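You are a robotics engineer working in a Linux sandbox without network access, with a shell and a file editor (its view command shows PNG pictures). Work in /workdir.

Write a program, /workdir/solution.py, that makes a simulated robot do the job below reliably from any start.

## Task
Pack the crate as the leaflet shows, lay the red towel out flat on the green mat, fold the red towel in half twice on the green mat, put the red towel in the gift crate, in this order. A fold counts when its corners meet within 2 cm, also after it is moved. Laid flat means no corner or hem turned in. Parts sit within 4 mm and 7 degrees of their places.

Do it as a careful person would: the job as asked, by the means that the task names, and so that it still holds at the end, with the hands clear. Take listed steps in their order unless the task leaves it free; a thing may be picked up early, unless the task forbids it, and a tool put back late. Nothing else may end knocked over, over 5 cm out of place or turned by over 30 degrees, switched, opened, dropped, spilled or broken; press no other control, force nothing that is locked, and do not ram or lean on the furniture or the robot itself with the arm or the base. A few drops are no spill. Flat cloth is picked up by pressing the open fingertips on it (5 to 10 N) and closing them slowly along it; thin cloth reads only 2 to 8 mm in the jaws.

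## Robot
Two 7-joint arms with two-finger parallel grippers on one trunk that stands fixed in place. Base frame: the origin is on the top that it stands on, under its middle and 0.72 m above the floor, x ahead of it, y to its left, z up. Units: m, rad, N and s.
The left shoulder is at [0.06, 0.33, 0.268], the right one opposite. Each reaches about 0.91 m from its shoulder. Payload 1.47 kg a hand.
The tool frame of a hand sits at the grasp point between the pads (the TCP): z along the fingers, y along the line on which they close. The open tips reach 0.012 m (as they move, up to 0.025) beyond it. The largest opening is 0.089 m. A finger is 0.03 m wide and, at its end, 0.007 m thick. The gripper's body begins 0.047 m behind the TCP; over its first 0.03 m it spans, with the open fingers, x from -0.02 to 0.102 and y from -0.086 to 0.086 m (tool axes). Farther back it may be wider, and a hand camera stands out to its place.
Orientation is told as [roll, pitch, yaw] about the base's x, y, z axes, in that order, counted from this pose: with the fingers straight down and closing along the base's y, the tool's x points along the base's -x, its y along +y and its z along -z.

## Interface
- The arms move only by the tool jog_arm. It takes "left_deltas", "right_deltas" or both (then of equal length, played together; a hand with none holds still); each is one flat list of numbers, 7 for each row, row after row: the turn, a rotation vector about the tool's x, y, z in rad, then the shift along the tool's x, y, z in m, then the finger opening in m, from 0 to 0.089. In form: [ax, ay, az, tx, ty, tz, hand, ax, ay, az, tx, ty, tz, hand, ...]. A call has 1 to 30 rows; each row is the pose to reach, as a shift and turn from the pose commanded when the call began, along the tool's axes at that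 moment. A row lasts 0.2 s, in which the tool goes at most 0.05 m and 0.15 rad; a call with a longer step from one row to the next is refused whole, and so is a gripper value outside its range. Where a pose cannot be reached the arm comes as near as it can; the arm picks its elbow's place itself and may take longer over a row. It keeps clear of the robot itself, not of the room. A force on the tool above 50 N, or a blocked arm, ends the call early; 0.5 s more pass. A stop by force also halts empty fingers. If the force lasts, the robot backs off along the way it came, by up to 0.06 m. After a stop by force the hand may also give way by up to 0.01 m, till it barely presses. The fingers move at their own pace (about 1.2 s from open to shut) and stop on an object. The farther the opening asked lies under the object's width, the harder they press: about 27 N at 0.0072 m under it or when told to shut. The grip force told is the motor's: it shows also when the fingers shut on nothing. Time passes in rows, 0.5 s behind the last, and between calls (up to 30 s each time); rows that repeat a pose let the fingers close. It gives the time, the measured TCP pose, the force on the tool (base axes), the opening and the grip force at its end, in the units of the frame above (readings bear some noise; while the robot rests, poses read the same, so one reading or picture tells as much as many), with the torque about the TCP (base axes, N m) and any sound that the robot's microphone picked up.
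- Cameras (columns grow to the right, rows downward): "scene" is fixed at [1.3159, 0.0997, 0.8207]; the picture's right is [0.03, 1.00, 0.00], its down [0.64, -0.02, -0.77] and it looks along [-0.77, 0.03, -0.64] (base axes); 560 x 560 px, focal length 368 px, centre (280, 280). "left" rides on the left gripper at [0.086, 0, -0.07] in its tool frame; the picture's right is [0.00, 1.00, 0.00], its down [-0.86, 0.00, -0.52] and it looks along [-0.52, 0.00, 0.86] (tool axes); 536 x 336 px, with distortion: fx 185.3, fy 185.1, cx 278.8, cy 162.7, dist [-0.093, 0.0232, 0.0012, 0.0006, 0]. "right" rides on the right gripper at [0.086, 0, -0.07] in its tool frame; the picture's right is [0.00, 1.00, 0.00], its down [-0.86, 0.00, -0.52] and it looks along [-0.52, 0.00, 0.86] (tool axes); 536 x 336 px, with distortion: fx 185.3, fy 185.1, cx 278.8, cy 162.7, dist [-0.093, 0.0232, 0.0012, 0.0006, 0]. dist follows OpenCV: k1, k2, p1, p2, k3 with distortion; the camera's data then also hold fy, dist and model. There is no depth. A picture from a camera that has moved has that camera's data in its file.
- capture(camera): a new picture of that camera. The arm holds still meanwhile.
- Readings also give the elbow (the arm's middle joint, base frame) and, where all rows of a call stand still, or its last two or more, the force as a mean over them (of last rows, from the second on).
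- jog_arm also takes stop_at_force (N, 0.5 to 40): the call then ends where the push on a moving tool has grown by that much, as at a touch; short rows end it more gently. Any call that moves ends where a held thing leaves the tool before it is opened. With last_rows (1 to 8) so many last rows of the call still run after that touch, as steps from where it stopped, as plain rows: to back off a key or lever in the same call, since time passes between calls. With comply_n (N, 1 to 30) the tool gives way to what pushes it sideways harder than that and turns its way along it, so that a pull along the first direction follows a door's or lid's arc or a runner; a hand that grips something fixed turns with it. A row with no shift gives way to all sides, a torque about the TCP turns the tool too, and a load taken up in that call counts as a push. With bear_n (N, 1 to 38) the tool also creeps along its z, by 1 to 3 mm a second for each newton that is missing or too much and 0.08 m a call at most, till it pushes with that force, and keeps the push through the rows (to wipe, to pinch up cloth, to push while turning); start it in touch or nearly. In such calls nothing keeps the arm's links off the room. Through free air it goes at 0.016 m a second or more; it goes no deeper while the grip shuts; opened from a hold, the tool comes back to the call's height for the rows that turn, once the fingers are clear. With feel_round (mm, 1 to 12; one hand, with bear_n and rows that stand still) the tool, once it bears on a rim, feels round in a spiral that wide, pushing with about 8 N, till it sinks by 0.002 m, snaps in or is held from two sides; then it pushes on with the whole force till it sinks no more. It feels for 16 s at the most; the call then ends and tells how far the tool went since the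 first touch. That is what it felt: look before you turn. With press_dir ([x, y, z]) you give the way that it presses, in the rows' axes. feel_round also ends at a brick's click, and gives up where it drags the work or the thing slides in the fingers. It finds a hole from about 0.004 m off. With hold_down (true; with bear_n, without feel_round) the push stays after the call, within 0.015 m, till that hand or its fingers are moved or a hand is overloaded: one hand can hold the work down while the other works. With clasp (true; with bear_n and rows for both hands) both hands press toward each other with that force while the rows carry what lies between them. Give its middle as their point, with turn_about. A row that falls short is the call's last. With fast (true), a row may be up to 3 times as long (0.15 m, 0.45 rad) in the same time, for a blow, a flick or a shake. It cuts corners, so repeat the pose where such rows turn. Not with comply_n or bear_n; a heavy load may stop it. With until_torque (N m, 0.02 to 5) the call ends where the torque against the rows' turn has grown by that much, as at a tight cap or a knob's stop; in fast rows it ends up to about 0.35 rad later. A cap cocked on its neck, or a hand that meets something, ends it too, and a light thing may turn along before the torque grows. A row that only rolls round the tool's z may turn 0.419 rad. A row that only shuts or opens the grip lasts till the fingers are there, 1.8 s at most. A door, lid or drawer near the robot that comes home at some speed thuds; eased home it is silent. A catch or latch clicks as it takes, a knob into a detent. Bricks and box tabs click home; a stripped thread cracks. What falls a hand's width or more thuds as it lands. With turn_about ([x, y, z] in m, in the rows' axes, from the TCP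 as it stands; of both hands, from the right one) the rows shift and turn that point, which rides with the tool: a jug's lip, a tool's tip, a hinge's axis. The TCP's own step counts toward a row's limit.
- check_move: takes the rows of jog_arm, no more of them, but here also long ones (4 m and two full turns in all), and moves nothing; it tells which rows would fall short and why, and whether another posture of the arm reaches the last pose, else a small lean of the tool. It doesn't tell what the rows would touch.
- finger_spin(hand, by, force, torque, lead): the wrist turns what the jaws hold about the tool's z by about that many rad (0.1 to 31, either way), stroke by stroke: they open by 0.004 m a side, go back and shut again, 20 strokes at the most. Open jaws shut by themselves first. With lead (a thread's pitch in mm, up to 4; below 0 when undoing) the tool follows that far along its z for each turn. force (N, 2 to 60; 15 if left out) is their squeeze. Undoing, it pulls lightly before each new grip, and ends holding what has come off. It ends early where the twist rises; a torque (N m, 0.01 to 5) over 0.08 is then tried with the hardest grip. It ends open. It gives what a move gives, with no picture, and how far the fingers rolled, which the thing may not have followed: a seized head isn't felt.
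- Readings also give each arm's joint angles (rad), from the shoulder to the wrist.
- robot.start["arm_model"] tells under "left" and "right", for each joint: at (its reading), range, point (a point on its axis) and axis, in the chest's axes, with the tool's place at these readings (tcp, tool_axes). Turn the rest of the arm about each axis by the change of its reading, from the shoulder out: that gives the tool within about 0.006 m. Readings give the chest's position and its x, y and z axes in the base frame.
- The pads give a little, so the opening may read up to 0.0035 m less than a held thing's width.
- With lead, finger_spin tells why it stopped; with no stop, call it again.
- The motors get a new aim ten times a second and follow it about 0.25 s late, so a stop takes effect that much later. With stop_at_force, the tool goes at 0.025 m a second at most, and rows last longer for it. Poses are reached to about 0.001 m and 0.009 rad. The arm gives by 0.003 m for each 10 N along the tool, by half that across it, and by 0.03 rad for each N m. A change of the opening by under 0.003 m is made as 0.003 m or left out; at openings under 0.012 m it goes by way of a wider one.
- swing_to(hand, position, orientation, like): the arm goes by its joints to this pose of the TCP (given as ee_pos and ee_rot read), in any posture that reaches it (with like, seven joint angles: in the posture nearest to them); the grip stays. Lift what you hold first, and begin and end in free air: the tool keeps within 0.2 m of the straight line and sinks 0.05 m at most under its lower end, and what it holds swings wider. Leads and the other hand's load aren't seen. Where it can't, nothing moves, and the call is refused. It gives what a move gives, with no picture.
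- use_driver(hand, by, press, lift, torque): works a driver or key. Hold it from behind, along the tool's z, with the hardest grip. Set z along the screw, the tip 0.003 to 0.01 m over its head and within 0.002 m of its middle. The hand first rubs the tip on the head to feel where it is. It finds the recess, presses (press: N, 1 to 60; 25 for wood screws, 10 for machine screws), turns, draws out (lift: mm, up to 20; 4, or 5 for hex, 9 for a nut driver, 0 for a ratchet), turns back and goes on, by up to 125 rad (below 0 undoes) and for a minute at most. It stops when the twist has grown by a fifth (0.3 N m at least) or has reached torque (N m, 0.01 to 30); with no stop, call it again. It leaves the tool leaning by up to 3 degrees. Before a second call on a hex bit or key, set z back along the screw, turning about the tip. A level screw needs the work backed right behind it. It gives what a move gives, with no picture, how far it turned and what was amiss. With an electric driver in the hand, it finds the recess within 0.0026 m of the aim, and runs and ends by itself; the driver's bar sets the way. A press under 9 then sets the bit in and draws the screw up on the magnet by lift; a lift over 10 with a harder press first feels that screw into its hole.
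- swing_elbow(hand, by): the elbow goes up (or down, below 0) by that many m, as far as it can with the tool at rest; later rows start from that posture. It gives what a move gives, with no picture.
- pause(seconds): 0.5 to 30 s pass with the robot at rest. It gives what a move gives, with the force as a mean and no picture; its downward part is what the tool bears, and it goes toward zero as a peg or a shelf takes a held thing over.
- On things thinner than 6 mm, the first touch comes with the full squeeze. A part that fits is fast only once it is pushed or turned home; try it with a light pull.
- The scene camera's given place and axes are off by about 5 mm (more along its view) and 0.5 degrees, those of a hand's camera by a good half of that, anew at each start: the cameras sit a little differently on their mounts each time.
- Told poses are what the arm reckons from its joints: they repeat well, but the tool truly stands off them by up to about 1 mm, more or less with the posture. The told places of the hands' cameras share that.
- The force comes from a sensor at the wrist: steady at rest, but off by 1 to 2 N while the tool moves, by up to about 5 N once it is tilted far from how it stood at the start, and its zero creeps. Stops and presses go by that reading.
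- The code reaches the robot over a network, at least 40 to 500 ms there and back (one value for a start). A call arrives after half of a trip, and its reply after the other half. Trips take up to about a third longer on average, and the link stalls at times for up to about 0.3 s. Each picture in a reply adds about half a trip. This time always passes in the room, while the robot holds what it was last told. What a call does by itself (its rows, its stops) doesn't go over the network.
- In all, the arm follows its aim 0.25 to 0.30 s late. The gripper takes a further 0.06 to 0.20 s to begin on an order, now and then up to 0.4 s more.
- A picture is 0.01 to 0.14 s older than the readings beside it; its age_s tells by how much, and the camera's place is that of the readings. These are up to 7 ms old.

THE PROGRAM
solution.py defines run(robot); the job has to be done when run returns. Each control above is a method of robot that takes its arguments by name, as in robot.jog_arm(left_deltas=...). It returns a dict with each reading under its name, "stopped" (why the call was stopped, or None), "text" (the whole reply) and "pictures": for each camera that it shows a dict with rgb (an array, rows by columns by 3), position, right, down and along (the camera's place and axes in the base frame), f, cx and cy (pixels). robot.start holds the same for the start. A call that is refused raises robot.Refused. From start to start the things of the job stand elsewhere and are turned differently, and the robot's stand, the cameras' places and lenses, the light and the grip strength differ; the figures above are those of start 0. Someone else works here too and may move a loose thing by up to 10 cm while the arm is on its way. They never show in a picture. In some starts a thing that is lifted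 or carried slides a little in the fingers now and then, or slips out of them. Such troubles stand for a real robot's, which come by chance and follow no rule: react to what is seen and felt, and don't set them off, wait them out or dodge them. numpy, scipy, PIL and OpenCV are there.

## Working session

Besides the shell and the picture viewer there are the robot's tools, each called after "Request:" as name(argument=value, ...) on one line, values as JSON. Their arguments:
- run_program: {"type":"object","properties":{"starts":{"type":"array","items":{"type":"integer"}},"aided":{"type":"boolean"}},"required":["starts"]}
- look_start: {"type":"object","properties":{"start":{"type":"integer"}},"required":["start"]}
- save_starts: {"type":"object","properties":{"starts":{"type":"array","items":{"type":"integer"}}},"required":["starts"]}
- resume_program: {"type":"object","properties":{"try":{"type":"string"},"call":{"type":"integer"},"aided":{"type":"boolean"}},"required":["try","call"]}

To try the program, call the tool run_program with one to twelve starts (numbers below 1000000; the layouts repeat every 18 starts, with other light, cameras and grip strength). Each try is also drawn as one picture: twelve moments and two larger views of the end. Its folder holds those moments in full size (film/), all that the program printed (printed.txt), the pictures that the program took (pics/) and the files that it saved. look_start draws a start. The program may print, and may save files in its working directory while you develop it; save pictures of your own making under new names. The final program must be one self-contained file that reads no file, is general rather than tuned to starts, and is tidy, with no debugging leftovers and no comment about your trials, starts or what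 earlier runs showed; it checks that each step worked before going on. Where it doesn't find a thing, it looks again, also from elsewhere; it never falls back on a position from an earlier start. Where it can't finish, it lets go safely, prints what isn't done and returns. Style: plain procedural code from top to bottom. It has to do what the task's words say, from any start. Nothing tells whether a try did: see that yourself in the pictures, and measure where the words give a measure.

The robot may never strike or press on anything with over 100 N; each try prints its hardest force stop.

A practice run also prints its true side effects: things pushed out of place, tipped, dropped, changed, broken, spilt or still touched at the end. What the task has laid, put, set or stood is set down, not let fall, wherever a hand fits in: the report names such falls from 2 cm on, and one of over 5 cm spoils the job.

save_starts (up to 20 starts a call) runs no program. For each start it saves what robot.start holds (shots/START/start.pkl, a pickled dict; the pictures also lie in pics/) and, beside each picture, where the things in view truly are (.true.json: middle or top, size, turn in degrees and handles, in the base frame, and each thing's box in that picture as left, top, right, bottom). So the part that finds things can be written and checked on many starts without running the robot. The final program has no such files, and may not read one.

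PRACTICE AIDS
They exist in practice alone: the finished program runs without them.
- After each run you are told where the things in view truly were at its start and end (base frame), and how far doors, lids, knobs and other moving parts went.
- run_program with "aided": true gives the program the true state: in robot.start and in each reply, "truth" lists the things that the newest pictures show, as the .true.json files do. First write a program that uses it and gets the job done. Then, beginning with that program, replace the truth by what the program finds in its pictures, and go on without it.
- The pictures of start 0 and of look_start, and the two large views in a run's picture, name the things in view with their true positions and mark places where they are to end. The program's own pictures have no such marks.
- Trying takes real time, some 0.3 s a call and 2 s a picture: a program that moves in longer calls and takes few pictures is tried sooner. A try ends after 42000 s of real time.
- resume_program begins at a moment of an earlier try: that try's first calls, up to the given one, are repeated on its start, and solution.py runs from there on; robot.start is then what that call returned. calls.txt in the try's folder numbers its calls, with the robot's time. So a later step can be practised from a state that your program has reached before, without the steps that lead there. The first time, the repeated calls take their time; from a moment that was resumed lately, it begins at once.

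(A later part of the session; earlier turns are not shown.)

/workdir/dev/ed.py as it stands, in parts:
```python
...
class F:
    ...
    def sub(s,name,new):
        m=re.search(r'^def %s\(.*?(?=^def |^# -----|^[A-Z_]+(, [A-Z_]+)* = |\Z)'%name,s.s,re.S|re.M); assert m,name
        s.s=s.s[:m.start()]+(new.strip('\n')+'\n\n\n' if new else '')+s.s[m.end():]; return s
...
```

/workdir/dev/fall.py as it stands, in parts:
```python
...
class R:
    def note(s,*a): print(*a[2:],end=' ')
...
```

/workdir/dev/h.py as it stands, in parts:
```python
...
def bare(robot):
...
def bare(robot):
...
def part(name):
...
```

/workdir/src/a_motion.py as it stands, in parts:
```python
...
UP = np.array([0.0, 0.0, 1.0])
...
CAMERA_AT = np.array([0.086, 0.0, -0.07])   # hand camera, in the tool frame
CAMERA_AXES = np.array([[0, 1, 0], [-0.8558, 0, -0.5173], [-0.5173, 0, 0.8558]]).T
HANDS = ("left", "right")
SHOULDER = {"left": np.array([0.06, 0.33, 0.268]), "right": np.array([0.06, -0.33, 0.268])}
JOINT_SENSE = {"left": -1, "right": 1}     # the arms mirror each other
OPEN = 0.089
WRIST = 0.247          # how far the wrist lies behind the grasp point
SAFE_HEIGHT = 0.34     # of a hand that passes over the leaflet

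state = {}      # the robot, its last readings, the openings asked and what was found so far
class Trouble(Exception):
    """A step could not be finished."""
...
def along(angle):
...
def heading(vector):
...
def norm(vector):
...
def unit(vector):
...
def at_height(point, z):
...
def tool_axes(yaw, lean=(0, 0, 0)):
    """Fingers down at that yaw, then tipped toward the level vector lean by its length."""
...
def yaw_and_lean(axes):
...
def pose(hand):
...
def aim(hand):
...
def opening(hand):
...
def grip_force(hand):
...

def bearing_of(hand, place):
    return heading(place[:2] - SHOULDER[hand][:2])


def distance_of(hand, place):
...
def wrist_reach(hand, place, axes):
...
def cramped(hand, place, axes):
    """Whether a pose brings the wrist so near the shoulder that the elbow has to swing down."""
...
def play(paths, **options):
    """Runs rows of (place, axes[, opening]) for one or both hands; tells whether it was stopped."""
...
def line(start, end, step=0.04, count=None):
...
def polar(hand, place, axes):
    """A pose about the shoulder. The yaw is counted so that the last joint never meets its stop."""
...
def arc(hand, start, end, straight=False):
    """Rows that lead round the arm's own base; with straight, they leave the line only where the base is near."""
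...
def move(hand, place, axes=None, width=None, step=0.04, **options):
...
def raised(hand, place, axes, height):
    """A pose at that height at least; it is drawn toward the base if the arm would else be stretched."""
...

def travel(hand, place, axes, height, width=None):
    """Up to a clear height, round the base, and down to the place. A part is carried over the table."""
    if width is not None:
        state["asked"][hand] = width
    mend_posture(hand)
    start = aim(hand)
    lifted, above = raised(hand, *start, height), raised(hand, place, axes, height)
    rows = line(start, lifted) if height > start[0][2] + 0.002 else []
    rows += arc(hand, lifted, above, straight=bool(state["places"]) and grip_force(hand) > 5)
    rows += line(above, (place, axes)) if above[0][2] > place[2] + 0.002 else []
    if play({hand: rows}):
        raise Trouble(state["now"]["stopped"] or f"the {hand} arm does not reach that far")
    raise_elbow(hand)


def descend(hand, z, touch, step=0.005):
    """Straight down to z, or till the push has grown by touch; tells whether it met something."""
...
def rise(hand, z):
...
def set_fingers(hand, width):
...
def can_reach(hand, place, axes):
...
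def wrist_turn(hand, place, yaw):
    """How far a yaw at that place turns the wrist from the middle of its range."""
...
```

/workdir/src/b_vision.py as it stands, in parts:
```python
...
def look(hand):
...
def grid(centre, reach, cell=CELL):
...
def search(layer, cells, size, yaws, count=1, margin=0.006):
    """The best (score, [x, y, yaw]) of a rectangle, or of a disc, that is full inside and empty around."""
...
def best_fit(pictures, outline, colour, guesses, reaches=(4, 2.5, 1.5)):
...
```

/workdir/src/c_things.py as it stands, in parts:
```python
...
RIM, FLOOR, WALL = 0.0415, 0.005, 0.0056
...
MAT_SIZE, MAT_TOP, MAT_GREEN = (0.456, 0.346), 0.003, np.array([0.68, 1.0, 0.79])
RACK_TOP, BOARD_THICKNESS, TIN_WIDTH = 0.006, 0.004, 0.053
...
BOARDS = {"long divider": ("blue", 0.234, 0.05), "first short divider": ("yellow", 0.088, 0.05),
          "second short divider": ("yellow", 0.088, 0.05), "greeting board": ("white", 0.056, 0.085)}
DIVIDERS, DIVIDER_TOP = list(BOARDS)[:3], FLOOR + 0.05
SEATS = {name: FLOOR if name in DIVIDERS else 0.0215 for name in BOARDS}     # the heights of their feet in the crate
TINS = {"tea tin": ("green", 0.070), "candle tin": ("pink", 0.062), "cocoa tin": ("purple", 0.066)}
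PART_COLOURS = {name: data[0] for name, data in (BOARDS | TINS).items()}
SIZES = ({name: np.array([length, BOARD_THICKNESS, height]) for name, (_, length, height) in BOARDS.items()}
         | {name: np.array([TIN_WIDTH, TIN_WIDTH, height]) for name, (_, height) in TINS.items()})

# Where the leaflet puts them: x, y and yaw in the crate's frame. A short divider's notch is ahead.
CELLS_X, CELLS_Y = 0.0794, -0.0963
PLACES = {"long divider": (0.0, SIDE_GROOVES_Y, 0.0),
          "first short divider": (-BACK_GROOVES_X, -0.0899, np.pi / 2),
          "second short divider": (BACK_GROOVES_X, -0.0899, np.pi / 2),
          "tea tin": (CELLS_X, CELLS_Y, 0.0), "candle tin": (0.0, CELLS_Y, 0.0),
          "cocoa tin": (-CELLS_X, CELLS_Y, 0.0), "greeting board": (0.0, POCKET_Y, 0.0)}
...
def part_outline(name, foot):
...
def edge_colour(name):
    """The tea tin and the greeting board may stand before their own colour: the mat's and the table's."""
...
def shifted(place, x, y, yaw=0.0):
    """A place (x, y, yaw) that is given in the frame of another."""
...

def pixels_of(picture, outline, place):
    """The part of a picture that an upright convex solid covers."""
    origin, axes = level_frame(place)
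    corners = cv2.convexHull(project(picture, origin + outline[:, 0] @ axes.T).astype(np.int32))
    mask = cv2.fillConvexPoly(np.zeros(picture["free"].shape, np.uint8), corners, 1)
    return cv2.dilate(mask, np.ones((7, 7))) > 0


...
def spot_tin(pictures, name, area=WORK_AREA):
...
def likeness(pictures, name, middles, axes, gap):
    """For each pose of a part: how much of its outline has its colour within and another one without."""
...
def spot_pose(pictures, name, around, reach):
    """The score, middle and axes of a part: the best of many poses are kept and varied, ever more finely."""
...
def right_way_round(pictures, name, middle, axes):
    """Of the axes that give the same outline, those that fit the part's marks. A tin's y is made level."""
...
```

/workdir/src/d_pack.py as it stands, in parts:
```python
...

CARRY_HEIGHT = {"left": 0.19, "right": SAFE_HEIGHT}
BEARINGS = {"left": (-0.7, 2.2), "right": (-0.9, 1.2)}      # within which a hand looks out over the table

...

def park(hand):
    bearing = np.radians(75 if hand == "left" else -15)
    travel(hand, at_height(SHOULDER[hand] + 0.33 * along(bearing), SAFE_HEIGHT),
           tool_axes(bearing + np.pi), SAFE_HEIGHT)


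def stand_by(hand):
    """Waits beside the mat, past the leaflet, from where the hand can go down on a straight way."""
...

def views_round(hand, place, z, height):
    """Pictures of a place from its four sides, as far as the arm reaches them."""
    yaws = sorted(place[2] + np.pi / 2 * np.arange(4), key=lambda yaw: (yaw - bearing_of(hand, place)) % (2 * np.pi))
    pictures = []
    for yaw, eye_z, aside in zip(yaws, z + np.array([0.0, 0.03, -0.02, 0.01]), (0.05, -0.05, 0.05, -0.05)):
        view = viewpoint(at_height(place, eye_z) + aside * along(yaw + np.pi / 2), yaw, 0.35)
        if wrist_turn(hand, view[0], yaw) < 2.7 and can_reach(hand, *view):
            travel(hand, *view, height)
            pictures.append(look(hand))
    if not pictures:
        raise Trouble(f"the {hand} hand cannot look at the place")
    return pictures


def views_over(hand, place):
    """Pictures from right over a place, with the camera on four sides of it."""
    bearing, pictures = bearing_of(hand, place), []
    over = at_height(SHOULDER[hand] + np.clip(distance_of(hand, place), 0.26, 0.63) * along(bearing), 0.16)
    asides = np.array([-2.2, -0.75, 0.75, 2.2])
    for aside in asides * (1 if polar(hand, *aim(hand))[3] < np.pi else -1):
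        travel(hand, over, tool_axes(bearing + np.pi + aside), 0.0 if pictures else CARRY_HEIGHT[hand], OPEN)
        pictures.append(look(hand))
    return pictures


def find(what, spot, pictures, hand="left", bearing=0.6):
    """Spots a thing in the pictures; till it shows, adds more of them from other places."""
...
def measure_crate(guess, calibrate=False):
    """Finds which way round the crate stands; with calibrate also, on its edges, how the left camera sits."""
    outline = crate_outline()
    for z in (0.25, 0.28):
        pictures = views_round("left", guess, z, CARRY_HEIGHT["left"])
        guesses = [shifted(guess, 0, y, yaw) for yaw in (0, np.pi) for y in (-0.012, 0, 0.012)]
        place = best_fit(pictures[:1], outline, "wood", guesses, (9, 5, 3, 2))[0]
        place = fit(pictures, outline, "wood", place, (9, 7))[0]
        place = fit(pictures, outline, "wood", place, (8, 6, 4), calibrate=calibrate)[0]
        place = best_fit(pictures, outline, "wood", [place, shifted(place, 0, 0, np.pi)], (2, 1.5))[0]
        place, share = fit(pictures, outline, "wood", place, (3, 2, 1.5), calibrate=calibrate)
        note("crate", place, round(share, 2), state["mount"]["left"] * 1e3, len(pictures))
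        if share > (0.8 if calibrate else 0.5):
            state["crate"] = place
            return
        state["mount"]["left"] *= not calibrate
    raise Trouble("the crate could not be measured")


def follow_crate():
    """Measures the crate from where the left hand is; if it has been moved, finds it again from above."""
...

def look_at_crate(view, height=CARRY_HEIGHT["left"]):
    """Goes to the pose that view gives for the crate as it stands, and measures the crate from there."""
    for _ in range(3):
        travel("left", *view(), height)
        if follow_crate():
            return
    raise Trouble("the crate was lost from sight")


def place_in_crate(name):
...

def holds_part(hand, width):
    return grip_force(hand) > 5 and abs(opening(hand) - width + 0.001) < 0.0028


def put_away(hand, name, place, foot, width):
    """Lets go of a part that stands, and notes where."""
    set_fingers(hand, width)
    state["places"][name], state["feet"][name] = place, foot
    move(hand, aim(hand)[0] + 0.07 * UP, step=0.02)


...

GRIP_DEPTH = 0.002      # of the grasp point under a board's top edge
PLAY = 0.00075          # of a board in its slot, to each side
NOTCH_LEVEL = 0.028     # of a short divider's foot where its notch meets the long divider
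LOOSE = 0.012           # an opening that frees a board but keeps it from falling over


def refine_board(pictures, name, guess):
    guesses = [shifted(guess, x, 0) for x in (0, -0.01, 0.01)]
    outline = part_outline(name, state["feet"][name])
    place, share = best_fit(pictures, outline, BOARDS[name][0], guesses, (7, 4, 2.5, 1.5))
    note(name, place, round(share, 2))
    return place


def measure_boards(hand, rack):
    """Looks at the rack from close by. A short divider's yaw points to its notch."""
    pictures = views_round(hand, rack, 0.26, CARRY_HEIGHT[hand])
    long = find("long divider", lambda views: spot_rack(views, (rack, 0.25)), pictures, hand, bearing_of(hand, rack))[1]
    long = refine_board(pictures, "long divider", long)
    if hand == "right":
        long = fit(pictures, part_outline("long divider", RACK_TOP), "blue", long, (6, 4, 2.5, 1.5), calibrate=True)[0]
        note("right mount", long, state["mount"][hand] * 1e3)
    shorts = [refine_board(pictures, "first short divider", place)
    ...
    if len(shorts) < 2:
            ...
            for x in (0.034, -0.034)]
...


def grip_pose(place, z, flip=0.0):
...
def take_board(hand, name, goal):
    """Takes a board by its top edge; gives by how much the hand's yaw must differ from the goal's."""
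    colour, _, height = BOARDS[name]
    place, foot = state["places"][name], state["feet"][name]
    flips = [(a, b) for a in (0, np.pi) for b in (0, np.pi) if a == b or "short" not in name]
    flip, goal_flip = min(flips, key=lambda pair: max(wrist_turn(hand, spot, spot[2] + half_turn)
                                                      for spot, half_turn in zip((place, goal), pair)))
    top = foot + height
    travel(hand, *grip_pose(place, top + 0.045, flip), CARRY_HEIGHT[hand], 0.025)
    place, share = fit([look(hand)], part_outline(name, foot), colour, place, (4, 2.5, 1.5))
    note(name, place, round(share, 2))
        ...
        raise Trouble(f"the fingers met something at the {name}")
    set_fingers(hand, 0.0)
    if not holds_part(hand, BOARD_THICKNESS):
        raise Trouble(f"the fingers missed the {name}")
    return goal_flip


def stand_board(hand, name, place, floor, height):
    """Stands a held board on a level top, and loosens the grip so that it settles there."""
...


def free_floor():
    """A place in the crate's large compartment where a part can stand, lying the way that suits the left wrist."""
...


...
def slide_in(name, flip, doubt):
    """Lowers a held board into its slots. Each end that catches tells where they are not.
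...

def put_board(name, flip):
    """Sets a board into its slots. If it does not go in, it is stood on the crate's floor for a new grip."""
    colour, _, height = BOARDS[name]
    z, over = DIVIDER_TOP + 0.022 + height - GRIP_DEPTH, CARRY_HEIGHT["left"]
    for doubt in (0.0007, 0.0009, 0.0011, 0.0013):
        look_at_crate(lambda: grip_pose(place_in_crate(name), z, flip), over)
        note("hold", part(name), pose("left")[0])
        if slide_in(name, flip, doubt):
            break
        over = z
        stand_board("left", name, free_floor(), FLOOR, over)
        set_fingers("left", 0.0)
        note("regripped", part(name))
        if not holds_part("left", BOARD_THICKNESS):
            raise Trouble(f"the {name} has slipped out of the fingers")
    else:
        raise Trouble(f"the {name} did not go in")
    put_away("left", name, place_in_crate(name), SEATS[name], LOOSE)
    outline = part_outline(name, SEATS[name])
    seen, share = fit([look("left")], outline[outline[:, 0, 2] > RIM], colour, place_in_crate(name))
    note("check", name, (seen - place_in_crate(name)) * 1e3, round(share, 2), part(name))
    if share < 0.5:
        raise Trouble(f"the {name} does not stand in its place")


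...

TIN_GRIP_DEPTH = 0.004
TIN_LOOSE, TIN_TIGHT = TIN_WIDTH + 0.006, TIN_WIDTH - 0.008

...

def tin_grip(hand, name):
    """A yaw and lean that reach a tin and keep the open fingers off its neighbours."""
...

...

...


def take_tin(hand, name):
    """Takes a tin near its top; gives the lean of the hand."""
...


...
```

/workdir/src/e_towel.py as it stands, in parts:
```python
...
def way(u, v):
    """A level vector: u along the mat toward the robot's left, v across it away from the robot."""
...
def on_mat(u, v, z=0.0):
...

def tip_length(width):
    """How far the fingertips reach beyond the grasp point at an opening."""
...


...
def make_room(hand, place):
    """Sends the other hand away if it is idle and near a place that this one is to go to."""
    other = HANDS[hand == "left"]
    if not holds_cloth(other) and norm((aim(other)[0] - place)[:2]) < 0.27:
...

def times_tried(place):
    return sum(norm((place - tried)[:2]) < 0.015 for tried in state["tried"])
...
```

```bash
cd /workdir; cat > /tmp/e3.py <<'E'
import sys,re; sys.path.insert(0,'dev'); from ed import F
def cut(f,name):
    m=re.search(r'^def %s\(.*?(?=^def |^# -----|^[A-Z_]+(, [A-Z_]+)* = |\Z)'%name,f.s,re.S|re.M); f.sub(name,''); return m.group(0)
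with F('e_towel.py') as f: tip=cut(f,'tip_length'); w=cut(f,'way')+cut(f,'on_mat')
with F('a_motion.py') as f:
    f.rep('def bearing_of(',tip+'def bearing_of(')
    f.rep('CAMERA_AXES = np.array([[0, 1, 0], [-0.8558, 0, -0.5173], [-0.5173, 0, 0.8558]]).T\n','')
    f.rep('HANDS = ("left", "right")\n','HANDS = ("left", "right")\nOTHER = {"left": "right", "right": "left"}\n')
    f.rep('SAFE_HEIGHT = 0.34 ','CARRY_HEIGHT = 0.19    # of a hand that takes a part over the others\nSAFE_HEIGHT = 0.34 ')
    f.rep('def travel(hand, place, axes, height, width=None):','def travel(hand, place, axes, height=None, width=None):')
    f.rep('''    lifted, above = raised(''','''    if height is None:
        height = max(CARRY_HEIGHT, start[0][2])
    lifted, above = raised(''')
with F('c_things.py') as f:
    f.rep('def pixels_of(',w+'def pixels_of(')
    f.rep('SEATS = {name: FLOOR if name in DIVIDERS else 0.0215 for name in BOARDS}     # the heights of their feet in the crate\n','')
    f.rep('''
# Where the leaflet puts them''','''SEATS = {name: 0.0215 if name == "greeting board" else FLOOR for name in SIZES}     # the heights of their feet

# Where the leaflet puts them''')
with F('d_pack.py') as f:
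    f.rep('CARRY_HEIGHT = {"left": 0.19, "right": SAFE_HEIGHT}\n','')
    f.rep('def views_round(hand, place, z, height):','def views_round(hand, place, z):').rep('travel(hand, *view, height)','travel(hand, *view)')
    f.rep('guess, z, CARRY_HEIGHT["left"])','guess, z)').rep('rack, 0.26, CARRY_HEIGHT[hand])','rack, 0.26)').rep('height=CARRY_HEIGHT["left"]','height=None')
    f.sub('park','''def park(hand):
    bearing = np.radians(75 if hand == "left" else -15)
    place = at_height(SHOULDER[hand] + 0.33 * along(bearing), SAFE_HEIGHT)
    if norm(aim(hand)[0] - place) > 0.01:
        travel(hand, place, tool_axes(bearing + np.pi), SAFE_HEIGHT)
''')
    f.sub('views_over','''def views_over(hand, place):
    """Pictures from right over a place, with the camera on four sides of it."""
    bearing, distance, pictures = bearing_of(hand, place), distance_of(hand, place), []
    over = at_height(SHOULDER[hand] + np.clip(distance, 0.26, 0.63) * along(bearing), 0.16)
    lean = np.clip(3 * (distance - 0.63), 0, 0.4) * along(bearing)
    for aside in np.array([-2.2, -0.75, 0.75, 2.2]) * (1 if polar(hand, *aim(hand))[3] < np.pi else -1):
        travel(hand, over, tool_axes(bearing + np.pi + aside, lean), 0.0 if pictures else None, OPEN)
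        pictures.append(look(hand))
    return pictures
''')
    f.sub('holds_part','''# ---------------------------------------------------------------- holding parts

GRIP_DEPTH = 0.002      # of the grasp point under a board's top edge
TIN_GRIP_DEPTH = 0.004


def holds_part(hand, width):
    return grip_force(hand) > 5 and abs(opening(hand) - width + 0.001) < 0.0028


def grip_part(hand, name, width):
    set_fingers(hand, max(width - 0.008, 0.0))
    if not holds_part(hand, width):
        raise Trouble(f"the fingers missed the {name}")


def release(hand):
    """Opens the fingers so little that a board cannot fall over between them, and draws them back."""
    set_fingers(hand, min(opening(hand) + 0.009, OPEN))
    move(hand, aim(hand)[0] - 0.07 * aim(hand)[1][:, 2], step=0.02)


def leaning(yaw, lean):
    """Fingers down, tipped toward the camera's side, so that the hand's body stays high."""
    return tool_axes(yaw, -lean * along(yaw))


def upright_pose(hand, name, place, z, lean):
    """A pose over a place, square to it, with the lean that keeps a held part upright."""
    yaws = place[2] + np.pi * np.arange(0, 2, 0.5 if name in TINS else 1)
    for yaw in sorted(yaws, key=lambda yaw: wrist_turn(hand, place, yaw)):
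        low = at_height(place, 0.06), leaning(yaw, lean)
        if not cramped(hand, *low) and can_reach(hand, *low):
            return at_height(place, z), low[1]
    raise Trouble(f"the {hand} hand cannot set the {name} down there")


def stand(hand, name, place, floor, lean=0.0, height=None):
    """Lowers a held part onto a level top."""
    travel(hand, *upright_pose(hand, name, place, floor + SIZES[name][2] + 0.028, lean), height)
    descend(hand, floor + 0.025, 3.0, step=0.002)


def stand_aside(hand, name, lean=0.0):
    """Leaves a held part on the near edge of the mat, where both hands reach it; gives that place."""
    place = np.r_[on_mat(-0.1, -0.14)[:2], state["mat"][2]]
    park(OTHER[hand])
    stand(hand, name, place, MAT_TOP, lean)
    release(hand)
    note("stood", part(name))
    return place
''')
    f.sub('put_away','')
    f.rep("GRIP_DEPTH = 0.002      # of the grasp point under a board's top edge\nPLAY","PLAY")
    f.rep('LOOSE = 0.012           # an opening that frees a board but keeps it from falling over\n','')
    f.rep('best_fit(pictures, outline, BOARDS[name][0], guesses','best_fit(pictures, outline, PART_COLOURS[name], guesses')
    f.rep('''    colour, _, height = BOARDS[name]
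    place, foot = state["places"][name], state["feet"][name]
    flips''','''    place, foot = state["places"][name], state["feet"][name]
    flips''').rep('top = foot + height\n','top = foot + SIZES[name][2]\n').rep('flip), CARRY_HEIGHT[hand], 0.025)','flip), width=0.025)')
    f.rep('part_outline(name, foot), colour, place, (4, 2.5, 1.5))','part_outline(name, foot), edge_colour(name), place, (3, 2, 1.5))')
    f.rep('''    set_fingers(hand, 0.0)
    if not holds_part(hand, BOARD_THICKNESS):
        raise Trouble(f"the fingers missed the {name}")
''','''    grip_part(hand, name, BOARD_THICKNESS)
''')
    f.sub('stand_board','')
    f.sub('free_floor','')
    f.sub('put_board','''def put_board(name, flip):
    """Sets a board into its slots. If it does not go in, it is stood on the crate's floor for a new grip."""
    below = SIZES[name][2] - GRIP_DEPTH
    z, height = DIVIDER_TOP + 0.022 + below, None
    for doubt in (0.0007, 0.0009, 0.0011, 0.0013):
        look_at_crate(lambda: grip_pose(place_in_crate(name), z, flip), height)
        note("hold", part(name), pose("left")[0])
        if slide_in(name, flip, doubt):
            break
        height = z
        stand("left", name, shifted(state["crate"], 0, 0.04, 0.45), FLOOR, height=height)
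        set_fingers("left", 0.012)
        move("left", at_height(aim("left")[0], FLOOR + below))
        grip_part("left", name, BOARD_THICKNESS)
        note("regripped", part(name))
    else:
        raise Trouble(f"the {name} did not go in")
    release("left")
    outline = part_outline(name, SEATS[name])
    seen, share = fit([look("left")], outline[outline[:, 0, 2] > RIM], edge_colour(name), place_in_crate(name))
    note("check", name, (seen - place_in_crate(name)) * 1e3, round(share, 2), part(name))
    if share < 0.5 or norm((seen - place_in_crate(name))[:2]) > 0.008:
        raise Trouble(f"the {name} does not stand in its place")
''')
    a=f.s.index('TIN_GRIP_DEPTH = 0.004\nTIN_LOOSE'); b=f.s.index('def tin_grip'); f.s=f.s[:a]+f.s[b:]
    a=f.s.index('def take_tin')
    f.s=f.s[:a]+'''def refine_tin(picture, name, guess, foot, above=0.0):
    """Where a tin stands near a guess, from its outline above that height, and the share of it that shows."""
    middles = (grid(guess, 0.016, 0.002) + (foot + SIZES[name][2] / 2) * UP).reshape(-1, 3)
    guess = middles[np.argmax(likeness([picture], name, middles, np.eye(3)[None], 0.003))]
    outline = part_outline(name, foot)
    return fit([picture], outline[outline[:, 0, 2] >= above], edge_colour(name), guess[:2], (5, 3, 2), round_frame)


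def take_tin(hand, name):
    """Takes a tin near its top; gives the lean of the hand."""
    yaw, lean = tin_grip(hand, name)
    axes, place, foot = leaning(yaw, lean), state["places"][name], state["feet"][name]
    top = foot + SIZES[name][2]
    travel(hand, at_height(place, top) - 0.07 * axes[:, 2], axes, width=OPEN)
    place, share = refine_tin(look(hand), name, place, foot)
    note(name, place, round(share, 2), round(yaw, 2), lean, part(name))
    if share < 0.55:
        raise Trouble(f"the {name} is not where it was")
    grip = at_height(place, top - TIN_GRIP_DEPTH)
    move(hand, grip - 0.04 * axes[:, 2], width=0.075)
    if move(hand, grip, step=0.005, stop_at_force=3.0):
        if norm(pose(hand)[0] - grip) > 0.01:
            raise Trouble(f"the fingers met something at the {name}")
        rise(hand, aim(hand)[0][2] + 0.006)
    grip_part(hand, name, TIN_WIDTH)
    return lean


def put_tin(name, lean):
    """Sets a tin into its cell; if it does not stand in the middle, takes it by its top and shifts it."""
    z = FLOOR + SIZES[name][2] - TIN_GRIP_DEPTH
    look_at_crate(lambda: upright_pose("left", name, place_in_crate(name), z + 0.075, lean))
    move("left", at_height(place_in_crate(name), z + 0.068))
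    descend("left", z - 0.004, 3.0, step=0.003)
    note(name, "down", round(pose("left")[0][2] - z, 4))
    if pose("left")[0][2] > z + 0.025:
        raise Trouble(f"the {name} did not go into its cell")
    for _ in range(3):
        set_fingers("left", TIN_WIDTH + 0.006)
        move("left", at_height(aim("left")[0], z + 0.07), step=0.02)
        picture = follow_crate() or look("left")
        goal = place_in_crate(name)
        seen, share = refine_tin(picture, name, goal, FLOOR, DIVIDER_TOP)
        note("check", name, (seen - goal[:2]) * 1e3, round(share, 2), part(name))
        if share < 0.4:
            break
        if norm(seen - goal[:2]) < 0.0028:
            return
        move("left", at_height(seen, z + 0.04), width=0.066)
        descend("left", DIVIDER_TOP + 0.025 + 0.015 * lean, 3.0, step=0.003)
        grip_part("left", name, TIN_WIDTH)
        move("left", at_height(goal, aim("left")[0][2] + 0.002), step=0.002)
        descend("left", aim("left")[0][2] - 0.004, 3.0, step=0.001)
    raise Trouble(f"the {name} does not stand in its place")


# ---------------------------------------------------------------- a part that has been moved or has fallen

def hand_for(name, place):
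    """The left hand packs; the right one fetches what is too far from it."""
    too_far = distance_of("left", place) > max(0.8 if name in TINS else 0.69, distance_of("right", place))
    return "right" if too_far else "left"


def locate(name, last_seen):
    """Looks for a part round the place where it was last; gives its middle and its axes."""
    twins = [other for other in SIZES if other != name and PART_COLOURS[other] == PART_COLOURS[name]]
    around = last_seen
    for number in range(6):
        hand = hand_for(name, around)
        park(OTHER[hand])
        pictures = views_over(hand, around)
        for picture, twin in product(pictures, twins):
            picture["free"] &= ~pixels_of(picture, part_outline(twin, state["feet"][twin]), state["places"][twin])
        score, middle, axes = spot_pose(pictures, name, around, 0.3 if name in TINS else 0.16)
        note("located", middle, axes[2], part(name))
        if score > 0.4 and norm((middle - around)[:2]) < 0.08:
            return middle, right_way_round(pictures, name, middle, axes)
        around = middle if score > 0.3 and number % 2 == 0 else last_seen + 0.1 * along(2.1 * number)
    raise Trouble(f"the {name} was not found")


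def in_frame(frame, place, axes):
    return frame[0] + frame[1] @ place, frame[1] @ axes


def grips_from_above(name, up):
    """The width to grip, and the grips in a part's own frame, when its axis up points upward.

    A board that lies flat is taken by its edges. A part that does not stand keeps its top free.
    """
    size, flat = SIZES[name], up[1] != 0
    across = np.eye(3)[1 if not flat else 2 if name in DIVIDERS else 0]
    depth = 0.0065 if flat else 0.04 if name in TINS and up[0] else 0.027
    asides = [(0.017 - size[2] / 2) * (1 - up[2]) * UP]
    if across[2]:
        asides = [side * x * along(0) for side in (1, -1) for x in ([0.022, 0.05, 0.085] if "long" in name else [0.022])]
    back = size @ abs(up) / 2 - depth + tip_length(size @ across)
    return size @ across, [(aside + back * up, np.c_[np.cross(up, side * across), side * across, -up])
                           for aside in asides for side in (1, -1)]


def meetings(giver, name, grip):
    """The poses of both hands, leaning toward each other, in which the other one takes a part by its top."""
    up = -grip[1][:, 2]
    top = np.array([np.sign(grip[0][0]) * min(abs(grip[0][0]) - 0.047, 0) * abs(up[1]), 0, SIZES[name][2] / 2 - GRIP_DEPTH])
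    for slant, yaw in product((0.0, 0.3, 0.6, 0.9), (0.0, np.pi)):
        toward = JOINT_SENSE[giver] * way(np.cos(slant), np.sin(slant))
        a, b = unit(UP - toward), unit(UP + toward)
        frame = on_mat(-0.08, 0, 0.15), np.c_[a, b, np.cross(a, b)] @ [up, UP, np.cross(up, UP)]
        if tool_axes(yaw)[:, 0] @ up < 0.5:
            yield [(giver, *in_frame(frame, *grip)), (OTHER[giver], *in_frame(frame, top, tool_axes(yaw)))]


def strain(hand, place, axes):
    """Grows as a pose takes the wrist toward its stop, or the arm toward the ends of its reach."""
    wrist = place - WRIST * axes[:, 2]
    return (wrist_turn(hand, wrist, yaw_and_lean(axes)[0]) / 2.6) ** 6 + ((wrist_reach(hand, place, axes) - 0.45) / 0.23) ** 6


def pick_up(hand, name, frame):
    """Picks up a part that leans or lies; gives the hand that holds it by its top in the end."""
    index = np.argmax(abs(frame[1][2]))
    width, grips = grips_from_above(name, np.sign(frame[1][2, index]) * np.eye(3)[index])
    plans = [[(hand, *in_frame(frame, *grip)), *meeting]
             for grip in grips for meeting in ([[]] if index == 2 else meetings(hand, name, grip))]
    plans.sort(key=lambda plan: sum(strain(*step) for step in plan) + 3 * times_tried(plan[0][1]))
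    plan = next((plan for plan in plans[:10] if all(can_reach(*step) for step in plan)), None)
    if plan is None:
        raise Trouble(f"the {name} lies out of reach")
    _, place, axes = plan[0]
    note("plan", index, [(mm(step[1]), round(strain(*step), 2)) for step in plan])
    state["tried"].append(place)
    growth = (tip_length(width) - tip_length(width + 0.014) + 0.0003) * axes[:, 2]
    travel(hand, place - 0.04 * axes[:, 2], axes, width=width + 0.014)
    move(hand, place + growth, step=0.002, stop_at_force=3.0)
    note("short by", (place + growth - pose(hand)[0]) @ axes[:, 2], part(name))
    if (place + growth - pose(hand)[0]) @ axes[:, 2] > (0.006 if index == 1 else 0.012):
        raise Trouble(f"the fingers met something at the {name}")
    move(hand, aim(hand)[0] - growth)
    grip_part(hand, name, width)
    return hand if index == 2 else hand_over(name, *plan[1:])


def hand_over(name, giving, taking):
    taker, place, axes = taking
    travel(*giving)
    stand_by(taker)
    travel(taker, place - 0.07 * axes[:, 2], axes, 0.0, SIZES[name][1] + 0.024)
    move(taker, place, step=0.005, stop_at_force=5.0)
    note("meeting", part(name), pose(taker)[0] - place)
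    if norm(pose(taker)[0] - place) > 0.01:
        raise Trouble(f"the {name} could not be handed over")
    grip_part(taker, name, SIZES[name][1])
    release(OTHER[taker])
    return taker


def free_hands(name):
    """Draws the hands back after a trouble, sets down what they hold, and tells where the part was last."""
    busy = sorted(HANDS, key=lambda hand: aim(hand)[0][2])
    last_seen = aim(busy[0])[0]
    holder = next((hand for hand in busy if any(holds_part(hand, width) for width in SIZES[name])), None)
    for hand in busy:
        if hand != holder and aim(hand)[0][2] < SAFE_HEIGHT - 0.05:
            release(hand)
    if holder is None:
        return last_seen
    lean = norm(yaw_and_lean(aim(holder)[1])[1])
    return stand_aside(holder, name, lean if name in TINS and lean < 0.7 else 0.0)


def find_standing(name, last_seen):
    """Finds a part anew and, if it does not stand upright, stands it up."""
    for _ in range(3):
        frame = middle, axes = locate(name, last_seen)
        if axes[2, 2] > 0.996:
            state["places"][name] = np.r_[middle[:2], heading(axes[:, 0])]
            state["feet"][name] = middle[2] - SIZES[name][2] / 2
            return
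        last_seen = stand_aside(pick_up(hand_for(name, middle), name, frame), name)
    raise Trouble(f"the {name} could not be stood up")


# ---------------------------------------------------------------- packing the crate

def pack_part(name):
    place, goal = state["places"][name], place_in_crate(name)
    if norm(np.r_[(place - goal)[:2], state["feet"][name] - SEATS[name]]) < 0.003:
        return
    if hand_for(name, place) == "right":
        park("left")
        if name in BOARDS:
            take_board("right", name, state["mat"])
        find_standing(name, stand_aside("right", name, take_tin("right", name) if name in TINS else 0.0))
    park("right")
    if name in BOARDS:
        put_board(name, take_board("left", name, goal))
    else:
        put_tin(name, take_tin("left", name))


def pack_with_retries(name, last_seen=None):
    for tries_left in range(9, -1, -1):
        try:
            if last_seen is not None:
                find_standing(name, last_seen)
            pack_part(name)
            break
        except Trouble as trouble:
            note("TROUBLE", trouble)
            last_seen = free_hands(name)
            if not tries_left:
                raise
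            print("Once more:", trouble)
    state["places"][name], state["feet"][name] = place_in_crate(name), SEATS[name]
    state["tried"] = []


def find_parts(pictures):
    rack = find("rack with the dividers", spot_rack, pictures)[0]
    state["feet"] = {name: RACK_TOP if name in BOARDS else 0.0 for name in PLACES}
    for tin in TINS:
        state["places"][tin] = find(tin, lambda views: spot_tin(views, tin, (rack, 0.33)), pictures)
        note("found", tin, state["places"][tin])
    measure_boards(hand_for("long divider", rack), rack)


def pack_crate(pictures):
    """Puts the parts into the crate in the leaflet's order."""
    find_parts(pictures)
    for name in PLACES:
        pack_with_retries(name)
    state["places"] = {}
'''
with F('e_towel.py') as f:
    t=cut(f,'times_tried'); f.s=f.s.replace('HANDS[hand == "left"]','OTHER[hand]')
with F('d_pack.py') as f: f.rep('def pick_up(',t+'def pick_up(')
E
python /tmp/e3.py; cat > solution.py <<'E'
import sys; sys.path.insert(0,'/workdir')
from dev.h import *
@guarded
def run(robot):
    r=bare(robot); rng=np.random.default_rng(START); h='left'
    find_parts(state['P'])
    for n in PLACES:
        spot=None
        if hand_for(n,state['places'][n])=='left':
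          try:
            if n in BOARDS:
                flip=take_board(h,n,place_in_crate(n)); goal=grip_pose(place_in_crate(n),0.19,flip)
            else:
                lean=take_tin(h,n); goal=upright_pose(h,n,place_in_crate(n),0.19,lean)
            up=raised(h,*aim(h),0.19); rows=line(aim(h),up)+arc(h,up,goal,True); at=int(rng.integers(3,12)); w=opening(h)+0.012
            play({h:rows[:at]+[(*x,w) for x in rows[at:at+4]]}); spot=aim(h)[0]; note('DROP',n,at)
          except Trouble as t:
            note('TROUBLE',t); spot=free_hands(n)
        try: pack_with_retries(n,spot)
        except Trouble as t: note('GAVE UP',n,t)
E
python dev/lint.py | grep -v shadows; cat pk.py
```

```text
undefined {'mm', 'note', 'part', 'spread', 'corners', 'shot'}
unused {'lay_out', 'fold_again', 'stow', 'survey', 'fold_once', '_', 'pack_crate'}
long [1036, 1195, 1204, 1216, 1739, 2020]
"condensed packing log: python pk.py RUN"
import sys,re,glob
for d in sorted(glob.glob(f'runs/{sys.argv[1]}_start*')):
    L=open(d+'/log.txt').read().split('\n'); out=[]; n=0
    real=sum(int(x) for l in L for x in re.findall(r't=[\d.]+ \((\d+)\)',l))
    for l in L:
        if l.startswith('# foot'): n+=1; last=l.split()[2]
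        elif l.startswith('# IN'): out.append(f"{l.split()[2][:2]}:{n}"); n=0
        elif l.startswith('# regripped'): out.append(f"RG({n},{last})"); n=0
        elif l.startswith('# check'): m=re.search(r'\[(.*?)\] ([\d.]+)',l); out.append('<'+','.join('%.0f'%float(x) for x in m[1].split())+'|'+m[2]+'>')
        elif l.startswith('# TROUBLE'): out.append('T')
        elif l.startswith(('# FAILED','# PACKED')): out.append(l[2:60])
    print(d[-3:],real,' '.join(out))
```

```bash
cd /workdir; python - <<'E'
import sys; sys.path.insert(0,'dev'); from ed import F
with F('d_pack.py') as f: f.rep('np.argmax(abs(frame[1][2]))','np.argmax([*abs(frame[1][2, :2]), frame[1][2, 2]])')
E
cat > rc.py <<'E'
"condensed recovery log"
import sys,re,glob
for d in sorted(glob.glob(f'runs/{sys.argv[1]}*')):
    L=open(d+'/log.txt').read().split('\n'); out=[]; n=0; call=0
    for l in L:
        if l[:1].isdigit(): call=l.split()[0]
        if l.startswith('# foot'): n+=1; last=l.split()[2]
        elif l.startswith('# IN'): out.append(f"in:{n}"); n=0
        elif l.startswith('# DROP'): out.append(f"\n  {call} DROP {l.split()[2]}")
        elif l.startswith('# regripped'): out.append(f"RG({n},{last})"); n=0
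        elif l.startswith('# spotted'): out.append('S'+l.split()[-2][1:])
        elif l.startswith('# plan'): out.append('plan'+l.split()[2])
        elif l.startswith('# short by'): out.append('%.1f'%(1e3*float(l.split()[3])))
        elif l.startswith(('# meeting','# stood')): out.append(l.split()[1])
        elif l.startswith('# check'): m=re.search(r'\[(.*?)\] ([\d.]+)',l); out.append(l.split()[2][:3]+'<'+','.join('%.0f'%float(x) for x in m[1].split()[:2])+'|'+m[2]+'>')
        elif l.startswith('# TROUBLE'): out.append(f'T@{call}[{l[10:42]}]')
        elif l.startswith(('# FAILED','# PACKED','# GAVE')): out.append(l[2:200])
        if l.startswith('# PACKED'): break
    print(d[-3:],' '.join(out))
E
```

```text
(no output)
```

Request:
run_program(starts=[126,133], aided=true)

```text
start 126: the program ran to its end; ended at 2974 s after 1345 calls; force stops 0; side effects: none; picture: runs/114_start126/film.png
truly, at the start (base frame, m): long divider middle [0.544, 0.056, 0.031], turned -135.0 degrees; short divider middle [0.47, 0.067, 0.031], turned -135.0 degrees; short divider middle [0.428, 0.11, 0.031], turned -135.0 degrees; greeting board middle [0.527, 0.166, 0.049], turned 135.0 degrees; tea tin middle [0.68, 0.007, 0.035], turned -120.0 degrees; candle tin middle [0.754, 0.131, 0.031], turned 161.0 degrees; cocoa tin middle [0.668, 0.228, 0.033], turned 122.0 degrees; red towel middle [0.336, 0.376, 0.029], its own corners [[0.353, 0.35, 0.004], [0.265, 0.429, 0.004], [0.355, 0.317, 0.061], [0.426, 0.279, 0.004]], 21% lying open; green mat top [0.29, 0.368, 0.003], turned 135.0 degrees; gift crate top [0.064, 0.686, 0.005], turned 135.0 degrees; gift crate leaflet middle [0.383, -0.144, 0.133], turned 133.0 degrees
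truly, at the end (base frame, m): long divider middle [0.498, 0.083, 0.031], turned -135.0 degrees; short divider middle [0.471, 0.067, 0.031], turned -135.0 degrees; short divider middle [-0.056, 0.622, 0.03], turned -135.0 degrees; greeting board middle [0.295, 0.231, 0.005], turned -45.0 degrees; tea tin middle [0.229, 0.284, 0.038], turned 114.0 degrees; candle tin middle [-0.034, 0.59, 0.036], turned -52.0 degrees; cocoa tin middle [-0.09, 0.645, 0.038], turned -88.0 degrees; red towel middle [0.335, 0.375, 0.028], its own corners [[0.353, 0.351, 0.006], [0.265, 0.429, 0.004], [0.35, 0.314, 0.049], [0.426, 0.279, 0.004]], 22% lying open; green mat top [0.29, 0.368, 0.003], turned 135.0 degrees; gift crate top [0.064, 0.686, 0.005], turned 135.0 degrees; gift crate leaflet middle [0.383, -0.144, 0.133], turned 133.0 degrees; blue t-shirt middle [0.058, -0.149, 0.035], its own corners (two of the hem, then the upper outer ends) [[0.03, -0.185, 0.003], [0.064, -0.161, 0.001], [0.142, -0.167, 0.001], [-0.028, -0.091, 0.001]], the middle of its top edge [0.086, -0.101, 0.007], 21% lying open
Once more: the fingers met something at the long divider
Once more: the fingers met something at the long divider
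Once more: the fingers met something at the long divider
Once more: the fingers met something at the long divider
Once more: the fingers met something at the long divider
Once more: the fingers met something at the long divider
Once more: the fingers met something at the long divider
Once more: the fingers met something at the long divider
Once more: the fingers met something at the long divider
Once more: the right arm does not reach that far
Once more: the fingers missed the second short divider
Once more: the fingers missed the second short divider
Once more: the fingers missed the second short divider
Once more: the fingers missed the second short divider
Once more: the fingers missed the second short divider
Once more: the fingers missed the second short divider
Once more: the fingers missed the second short divider
Once more: the fingers missed the second short divider
Once more: the fingers missed the second short divider
Once more: the tea tin could not be stood up
Once more: the tea tin could not be stood up
Once more: the tea tin could not be stood up
Once more: the tea tin could not be stood up
Once more: the tea tin could not be stood up
Once more: the tea tin could not be stood up
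Once more: the fingers missed the tea tin
Once more: the fingers met something at the tea tin
Once more: the fingers met something at the tea tin
Once more: the right arm does not reach that far
Once more: the fingers met something at the greeting board
Once more: the fingers met something at the greeting board
Once more: the fingers met something at the greeting board
Once more: the fingers met something at the greeting board
Once more: the fingers met something at the greeting board
Once more: the fingers met something at the greeting board
Once more: the fingers met something at the greeting board
Once more: the fingers met something at the greeting board

start 133: the program ran to its end; ended at 3375 s after 1767 calls; force stops 0; side effects: none; picture: runs/114_start133/film.png
truly, at the start (base frame, m): long divider middle [0.65, -0.345, 0.031], turned 180.0 degrees; short divider middle [0.58, -0.285, 0.031], turned -180.0 degrees; short divider middle [0.58, -0.225, 0.031], turned -180.0 degrees; greeting board middle [0.69, -0.255, 0.049], turned 90.0 degrees; tea tin middle [0.806, -0.333, 0.035], turned 111.0 degrees; candle tin middle [0.635, -0.418, 0.031], turned 14.0 degrees; cocoa tin middle [0.758, -0.226, 0.033], turned 87.0 degrees; red towel middle [0.648, 0.08, 0.027], its own corners [[0.683, 0.072, 0.004], [0.615, 0.154, 0.004], [0.63, 0.007, 0.049], [0.678, -0.069, 0.004]], 21% lying open; green mat top [0.665, 0.055, 0.003], turned 90.0 degrees; gift crate top [0.73, 0.44, 0.005], turned 90.0 degrees; gift crate leaflet middle [0.432, -0.325, 0.136], turned 89.0 degrees; square stamp middle [0.26, 0.47, 0.016], turned -78.0 degrees
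truly, at the end (base frame, m): long divider middle [0.634, 0.439, 0.03], turned 90.0 degrees; short divider middle [0.6, 0.4, 0.03], turned 180.0 degrees; short divider middle [0.6, 0.478, 0.03], turned 180.0 degrees; greeting board middle [0.474, -0.067, 0.004], turned 96.0 degrees; tea tin middle [0.549, -0.044, 0.038], turned 107.0 degrees; candle tin middle [0.397, 0.019, 0.026], turned -105.0 degrees; cocoa tin middle [0.461, -0.015, 0.027], turned -105.0 degrees; red towel middle [0.647, 0.08, 0.024], its own corners [[0.681, 0.067, 0.004], [0.615, 0.154, 0.004], [0.623, 0.008, 0.035], [0.678, -0.069, 0.004]], 21% lying open; green mat top [0.665, 0.055, 0.003], turned 90.0 degrees; gift crate top [0.73, 0.44, 0.005], turned 90.0 degrees; gift crate leaflet middle [0.421, -0.347, 0.134], turned 95.0 degrees; blue t-shirt middle [0.136, -0.146, 0.035], its own corners (two of the hem, then the upper outer ends) [[0.091, -0.152, 0.003], [0.131, -0.159, 0.001], [0.182, -0.219, 0.001], [0.116, -0.045, 0.001]], the middle of its top edge [0.19, -0.132, 0.007], 21% lying open
Once more: stopped in row 10 (left hand): the held thing left the tool; the commanded pose is now the measured one
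Once more: the fingers met something at the first short divider
Once more: the fingers met something at the first short divider
Once more: the fingers met something at the tea tin
Once more: the tea tin lies out of reach
Once more: the left arm does not reach that far
Once more: the left arm does not reach that far
Once more: the tea tin lies out of reach
Once more: the left arm does not reach that far
Once more: the tea tin was not found
Once more: the tea tin lies out of reach
Once more: the tea tin lies out of reach
Once more: the candle tin was not found
Once more: the candle tin was not found
Once more: the candle tin was not found
Once more: the candle tin was not found
Once more: the candle tin was not found
Once more: the candle tin was not found
Once more: the candle tin was not found
Once more: the candle tin was not found
Once more: the candle tin was not found
Once more: the fingers met something at the cocoa tin
Once more: the cocoa tin was not found
Once more: the cocoa tin was not found
Once more: the cocoa tin was not found
Once more: the cocoa tin was not found
Once more: the cocoa tin was not found
Once more: the cocoa tin was not found
Once more: the cocoa tin was not found
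Once more: the cocoa tin was not found
Once more: the fingers met something at the greeting board
Once more: the fingers met something at the greeting board
Once more: the fingers met something at the greeting board
Once more: the fingers met something at the greeting board
Once more: the fingers met something at the greeting board
Once more: the fingers met something at the greeting board
Once more: the fingers met something at the greeting board
Once more: the fingers met something at the greeting board
Once more: the fingers met something at the greeting board
```

```bash
cd /workdir; python rc.py 114
```

```text
126 
  42 DROP long S.68 plan2 15.7 T@54[the fingers met something at the] S.78 plan2 16.2 T@69[the fingers met something at the] S.77 plan2 16.8 T@87[the fingers met something at the] S.78 plan2 15.8 T@102[the fingers met something at the] S.75 plan2 17.1 T@120[the fingers met something at the] S.76 plan2 15.4 T@135[the fingers met something at the] S.77 plan2 15.8 T@152[the fingers met something at the] S.78 plan2 16.4 T@167[the fingers met something at the] S.75 plan2 15.4 T@185[the fingers met something at the] S.77 plan2 14.5 T@200[the fingers met something at the] GAVE UP long divider the fingers met something at the long divider 
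  209 DROP first S.84 S.84 plan1 2.1 meeting T@247[the right arm does not reach tha] stood S.76 in:1 fir<-2,-0|0.95> T@291[the fingers met something at the] S.57 plan2 9.9 T@308[the fingers missed the second sh] S.52 plan2 6.2 T@325[the fingers missed the second sh] S.5 T@342[the fingers missed the second sh] S.31 S.49 T@366[the fingers missed the second sh] S.5 T@382[the fingers missed the second sh] S.33 S.52 T@405[the fingers missed the second sh] S.47 T@421[the fingers missed the second sh] S.48 T@438[the fingers missed the second sh] S.49 T@454[the fingers missed the second sh] S.47 T@471[the fingers missed the second sh] GAVE UP second short divider the fingers missed the second short divider T@476[the tea tin is not where it was] S.6 plan2 -0.1 stood S.54 plan2 0.2 stood S.56 plan2 0.7 stood T@538[the tea tin could not be stood u] S.51 plan2 0.1 stood S.49 plan2 0.0 stood S.51 plan2 -0.3 stood T@605[the tea tin could not be stood u] S.52 plan2 0.1 stood S.48 plan2 0.1 stood S.51 plan2 0.4 stood T@674[the tea tin could not be stood u] S.49 plan2 -0.1 stood S.54 plan2 -0.2 stood S.5 plan2 -0.2 stood T@740[the tea tin could not be stood u] S.54 plan2 -0.0 stood S.52 plan2 -0.6 stood S.55 plan2 0.1 stood T@807[the tea tin could not be stood u] S.52 plan2 0.3 stood S.5 plan2 -0.2 stood S.52 plan2 -0.8 stood T@875[the tea tin could not be stood u] S.49 plan2 0.1 stood S.55 plan2 0.5 T@915[the fingers missed the tea tin] S.42 S.41 plan0 36.3 T@943[the fingers met something at the] S.39 S.43 plan0 39.8 T@971[the fingers met something at the] S.42 plan0 38.9 T@989[the fingers met something at the] GAVE UP tea tin the fingers met something at the tea tin 
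  999 DROP candle S.69 can<-2,2|1.0> 
  1032 DROP cocoa S.7 coc<-2,2|1.0> coc<-1,1|1.0> 
  1070 DROP greeting S.86 plan1 3.9 meeting T@1097[the right arm does not reach tha] stood S.8 plan1 4.6 meeting stood S.9 plan1 25.0 T@1164[the fingers met something at the] S.9 plan1 23.2 T@1186[the fingers met something at the] S.9 plan1 23.3 T@1208[the fingers met something at the] S.9 plan1 23.6 T@1230[the fingers met something at the] S.9 plan1 24.3 T@1253[the fingers met something at the] S.9 plan1 23.9 T@1275[the fingers met something at the] S.9 plan1 22.2 T@1297[the fingers met something at the] S.9 plan1 23.6 T@1320[the fingers met something at the] S.9 plan1 23.3 T@1343[the fingers met something at the] GAVE UP greeting board the fingers met something at the greeting board
133 stood S.8 in:3 lon<-0,-1|0.94> stood S.72 T@109[stopped in row 10 (left hand): t] S.81 S.72 plan1 13.4 T@132[the fingers met something at the] S.72 plan1 16.4 T@148[the fingers met something at the] S.75 plan1 3.9 meeting stood S.71 in:3 fir<1,-0|0.87> stood S.71 in:0 sec<2,-0|0.97> stood S.51 plan2 -0.3 stood S.46 plan2 39.1 T@301[the fingers met something at the] S.53 plan2 -0.2 stood S.41 T@331[the tea tin lies out of reach] S.44 plan2 T@343[the left arm does not reach that] S.49 plan2 T@356[the left arm does not reach that] S.48 T@368[the tea tin lies out of reach] S.48 plan2 T@380[the left arm does not reach that] S.48 plan2 0.1 stood S.38 S.36 S.36 S.36 S.48 S.39 T@450[the tea tin was not found] S.44 T@462[the tea tin lies out of reach] S.44 T@474[the tea tin lies out of reach] S.39 S.37 S.41 S.4 S.48 S.39 T@525[the tea tin was not found] GAVE UP tea tin the tea tin was not found stood S.59 plan0 0.3 meeting stood S.35 S.34 S.27 S.44 S.33 S.34 T@630[the candle tin was not found] S.34 S.35 S.28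 S.4 S.34 S.35 T@681[the candle tin was not found] S.35 S.33 S.25 S.39 S.34 S.35 T@733[the candle tin was not found] S.35 S.35 S.25 S.39 S.33 S.35 T@784[the candle tin was not found] S.35 S.35 S.22 S.37 S.33 S.34 T@835[the candle tin was not found] S.35 S.34 S.26 S.4 S.34 S.34 T@886[the candle tin was not found] S.35 S.34 S.23 S.38 S.34 S.35 T@938[the candle tin was not found] S.35 S.35 S.25 S.37 S.33 S.34 T@989[the candle tin was not found] S.35 S.34 S.32 S.35 S.35 S.36 T@1040[the candle tin was not found] S.35 S.34 S.25 S.37 S.33 S.35 T@1091[the candle tin was not found] GAVE UP candle tin the candle tin was not found T@1101[the fingers met something at the] S.7 stood S.32 S.31 S.38 S.31 S.3 S.37 T@1177[the cocoa tin was not found] S.38 S.31 S.48 S.3 S.36 S.32 T@1230[the cocoa tin was not found] S.3 S.31 S.4 S.3 S.29 S.38 T@1281[the cocoa tin was not found] S.37 S.3 S.52 S.3 S.32 S.3 T@1333[the cocoa tin was not found] S.31 S.31 S.38 S.31 S.29 S.39 T@1384[the cocoa tin was not found] S.41 S.3 S.53 S.29 S.32 S.31 T@1437[the cocoa tin was not found] S.3 S.31 S.39 S.32 S.29 S.4 T@1489[the cocoa tin was not found] S.39 S.3 S.53 S.3 S.36 S.31 T@1542[the cocoa tin was not found] S.31 S.31 S.36 S.31 S.29 S.36 T@1595[the cocoa tin was not found] GAVE UP cocoa tin the cocoa tin was not found stood S.76 plan1 44.0 T@1626[the fingers met something at the] S.77 plan1 16.4 T@1641[the fingers met something at the] S.69 plan1 36.9 T@1657[the fingers met something at the] S.65 plan1 43.4 T@1672[the fingers met something at the] S.68 plan1 42.6 T@1688[the fingers met something at the] S.65 plan1 43.3 T@1703[the fingers met something at the] S.68 plan1 44.1 T@1719[the fingers met something at the] S.66 plan1 43.3 T@1734[the fingers met something at the] S.67 plan1 43.6 T@1750[the fingers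 met something at the] S.67 plan1 43.8 T@1765[the fingers met something at the] GAVE UP greeting board the fingers met something at the greeting board
```

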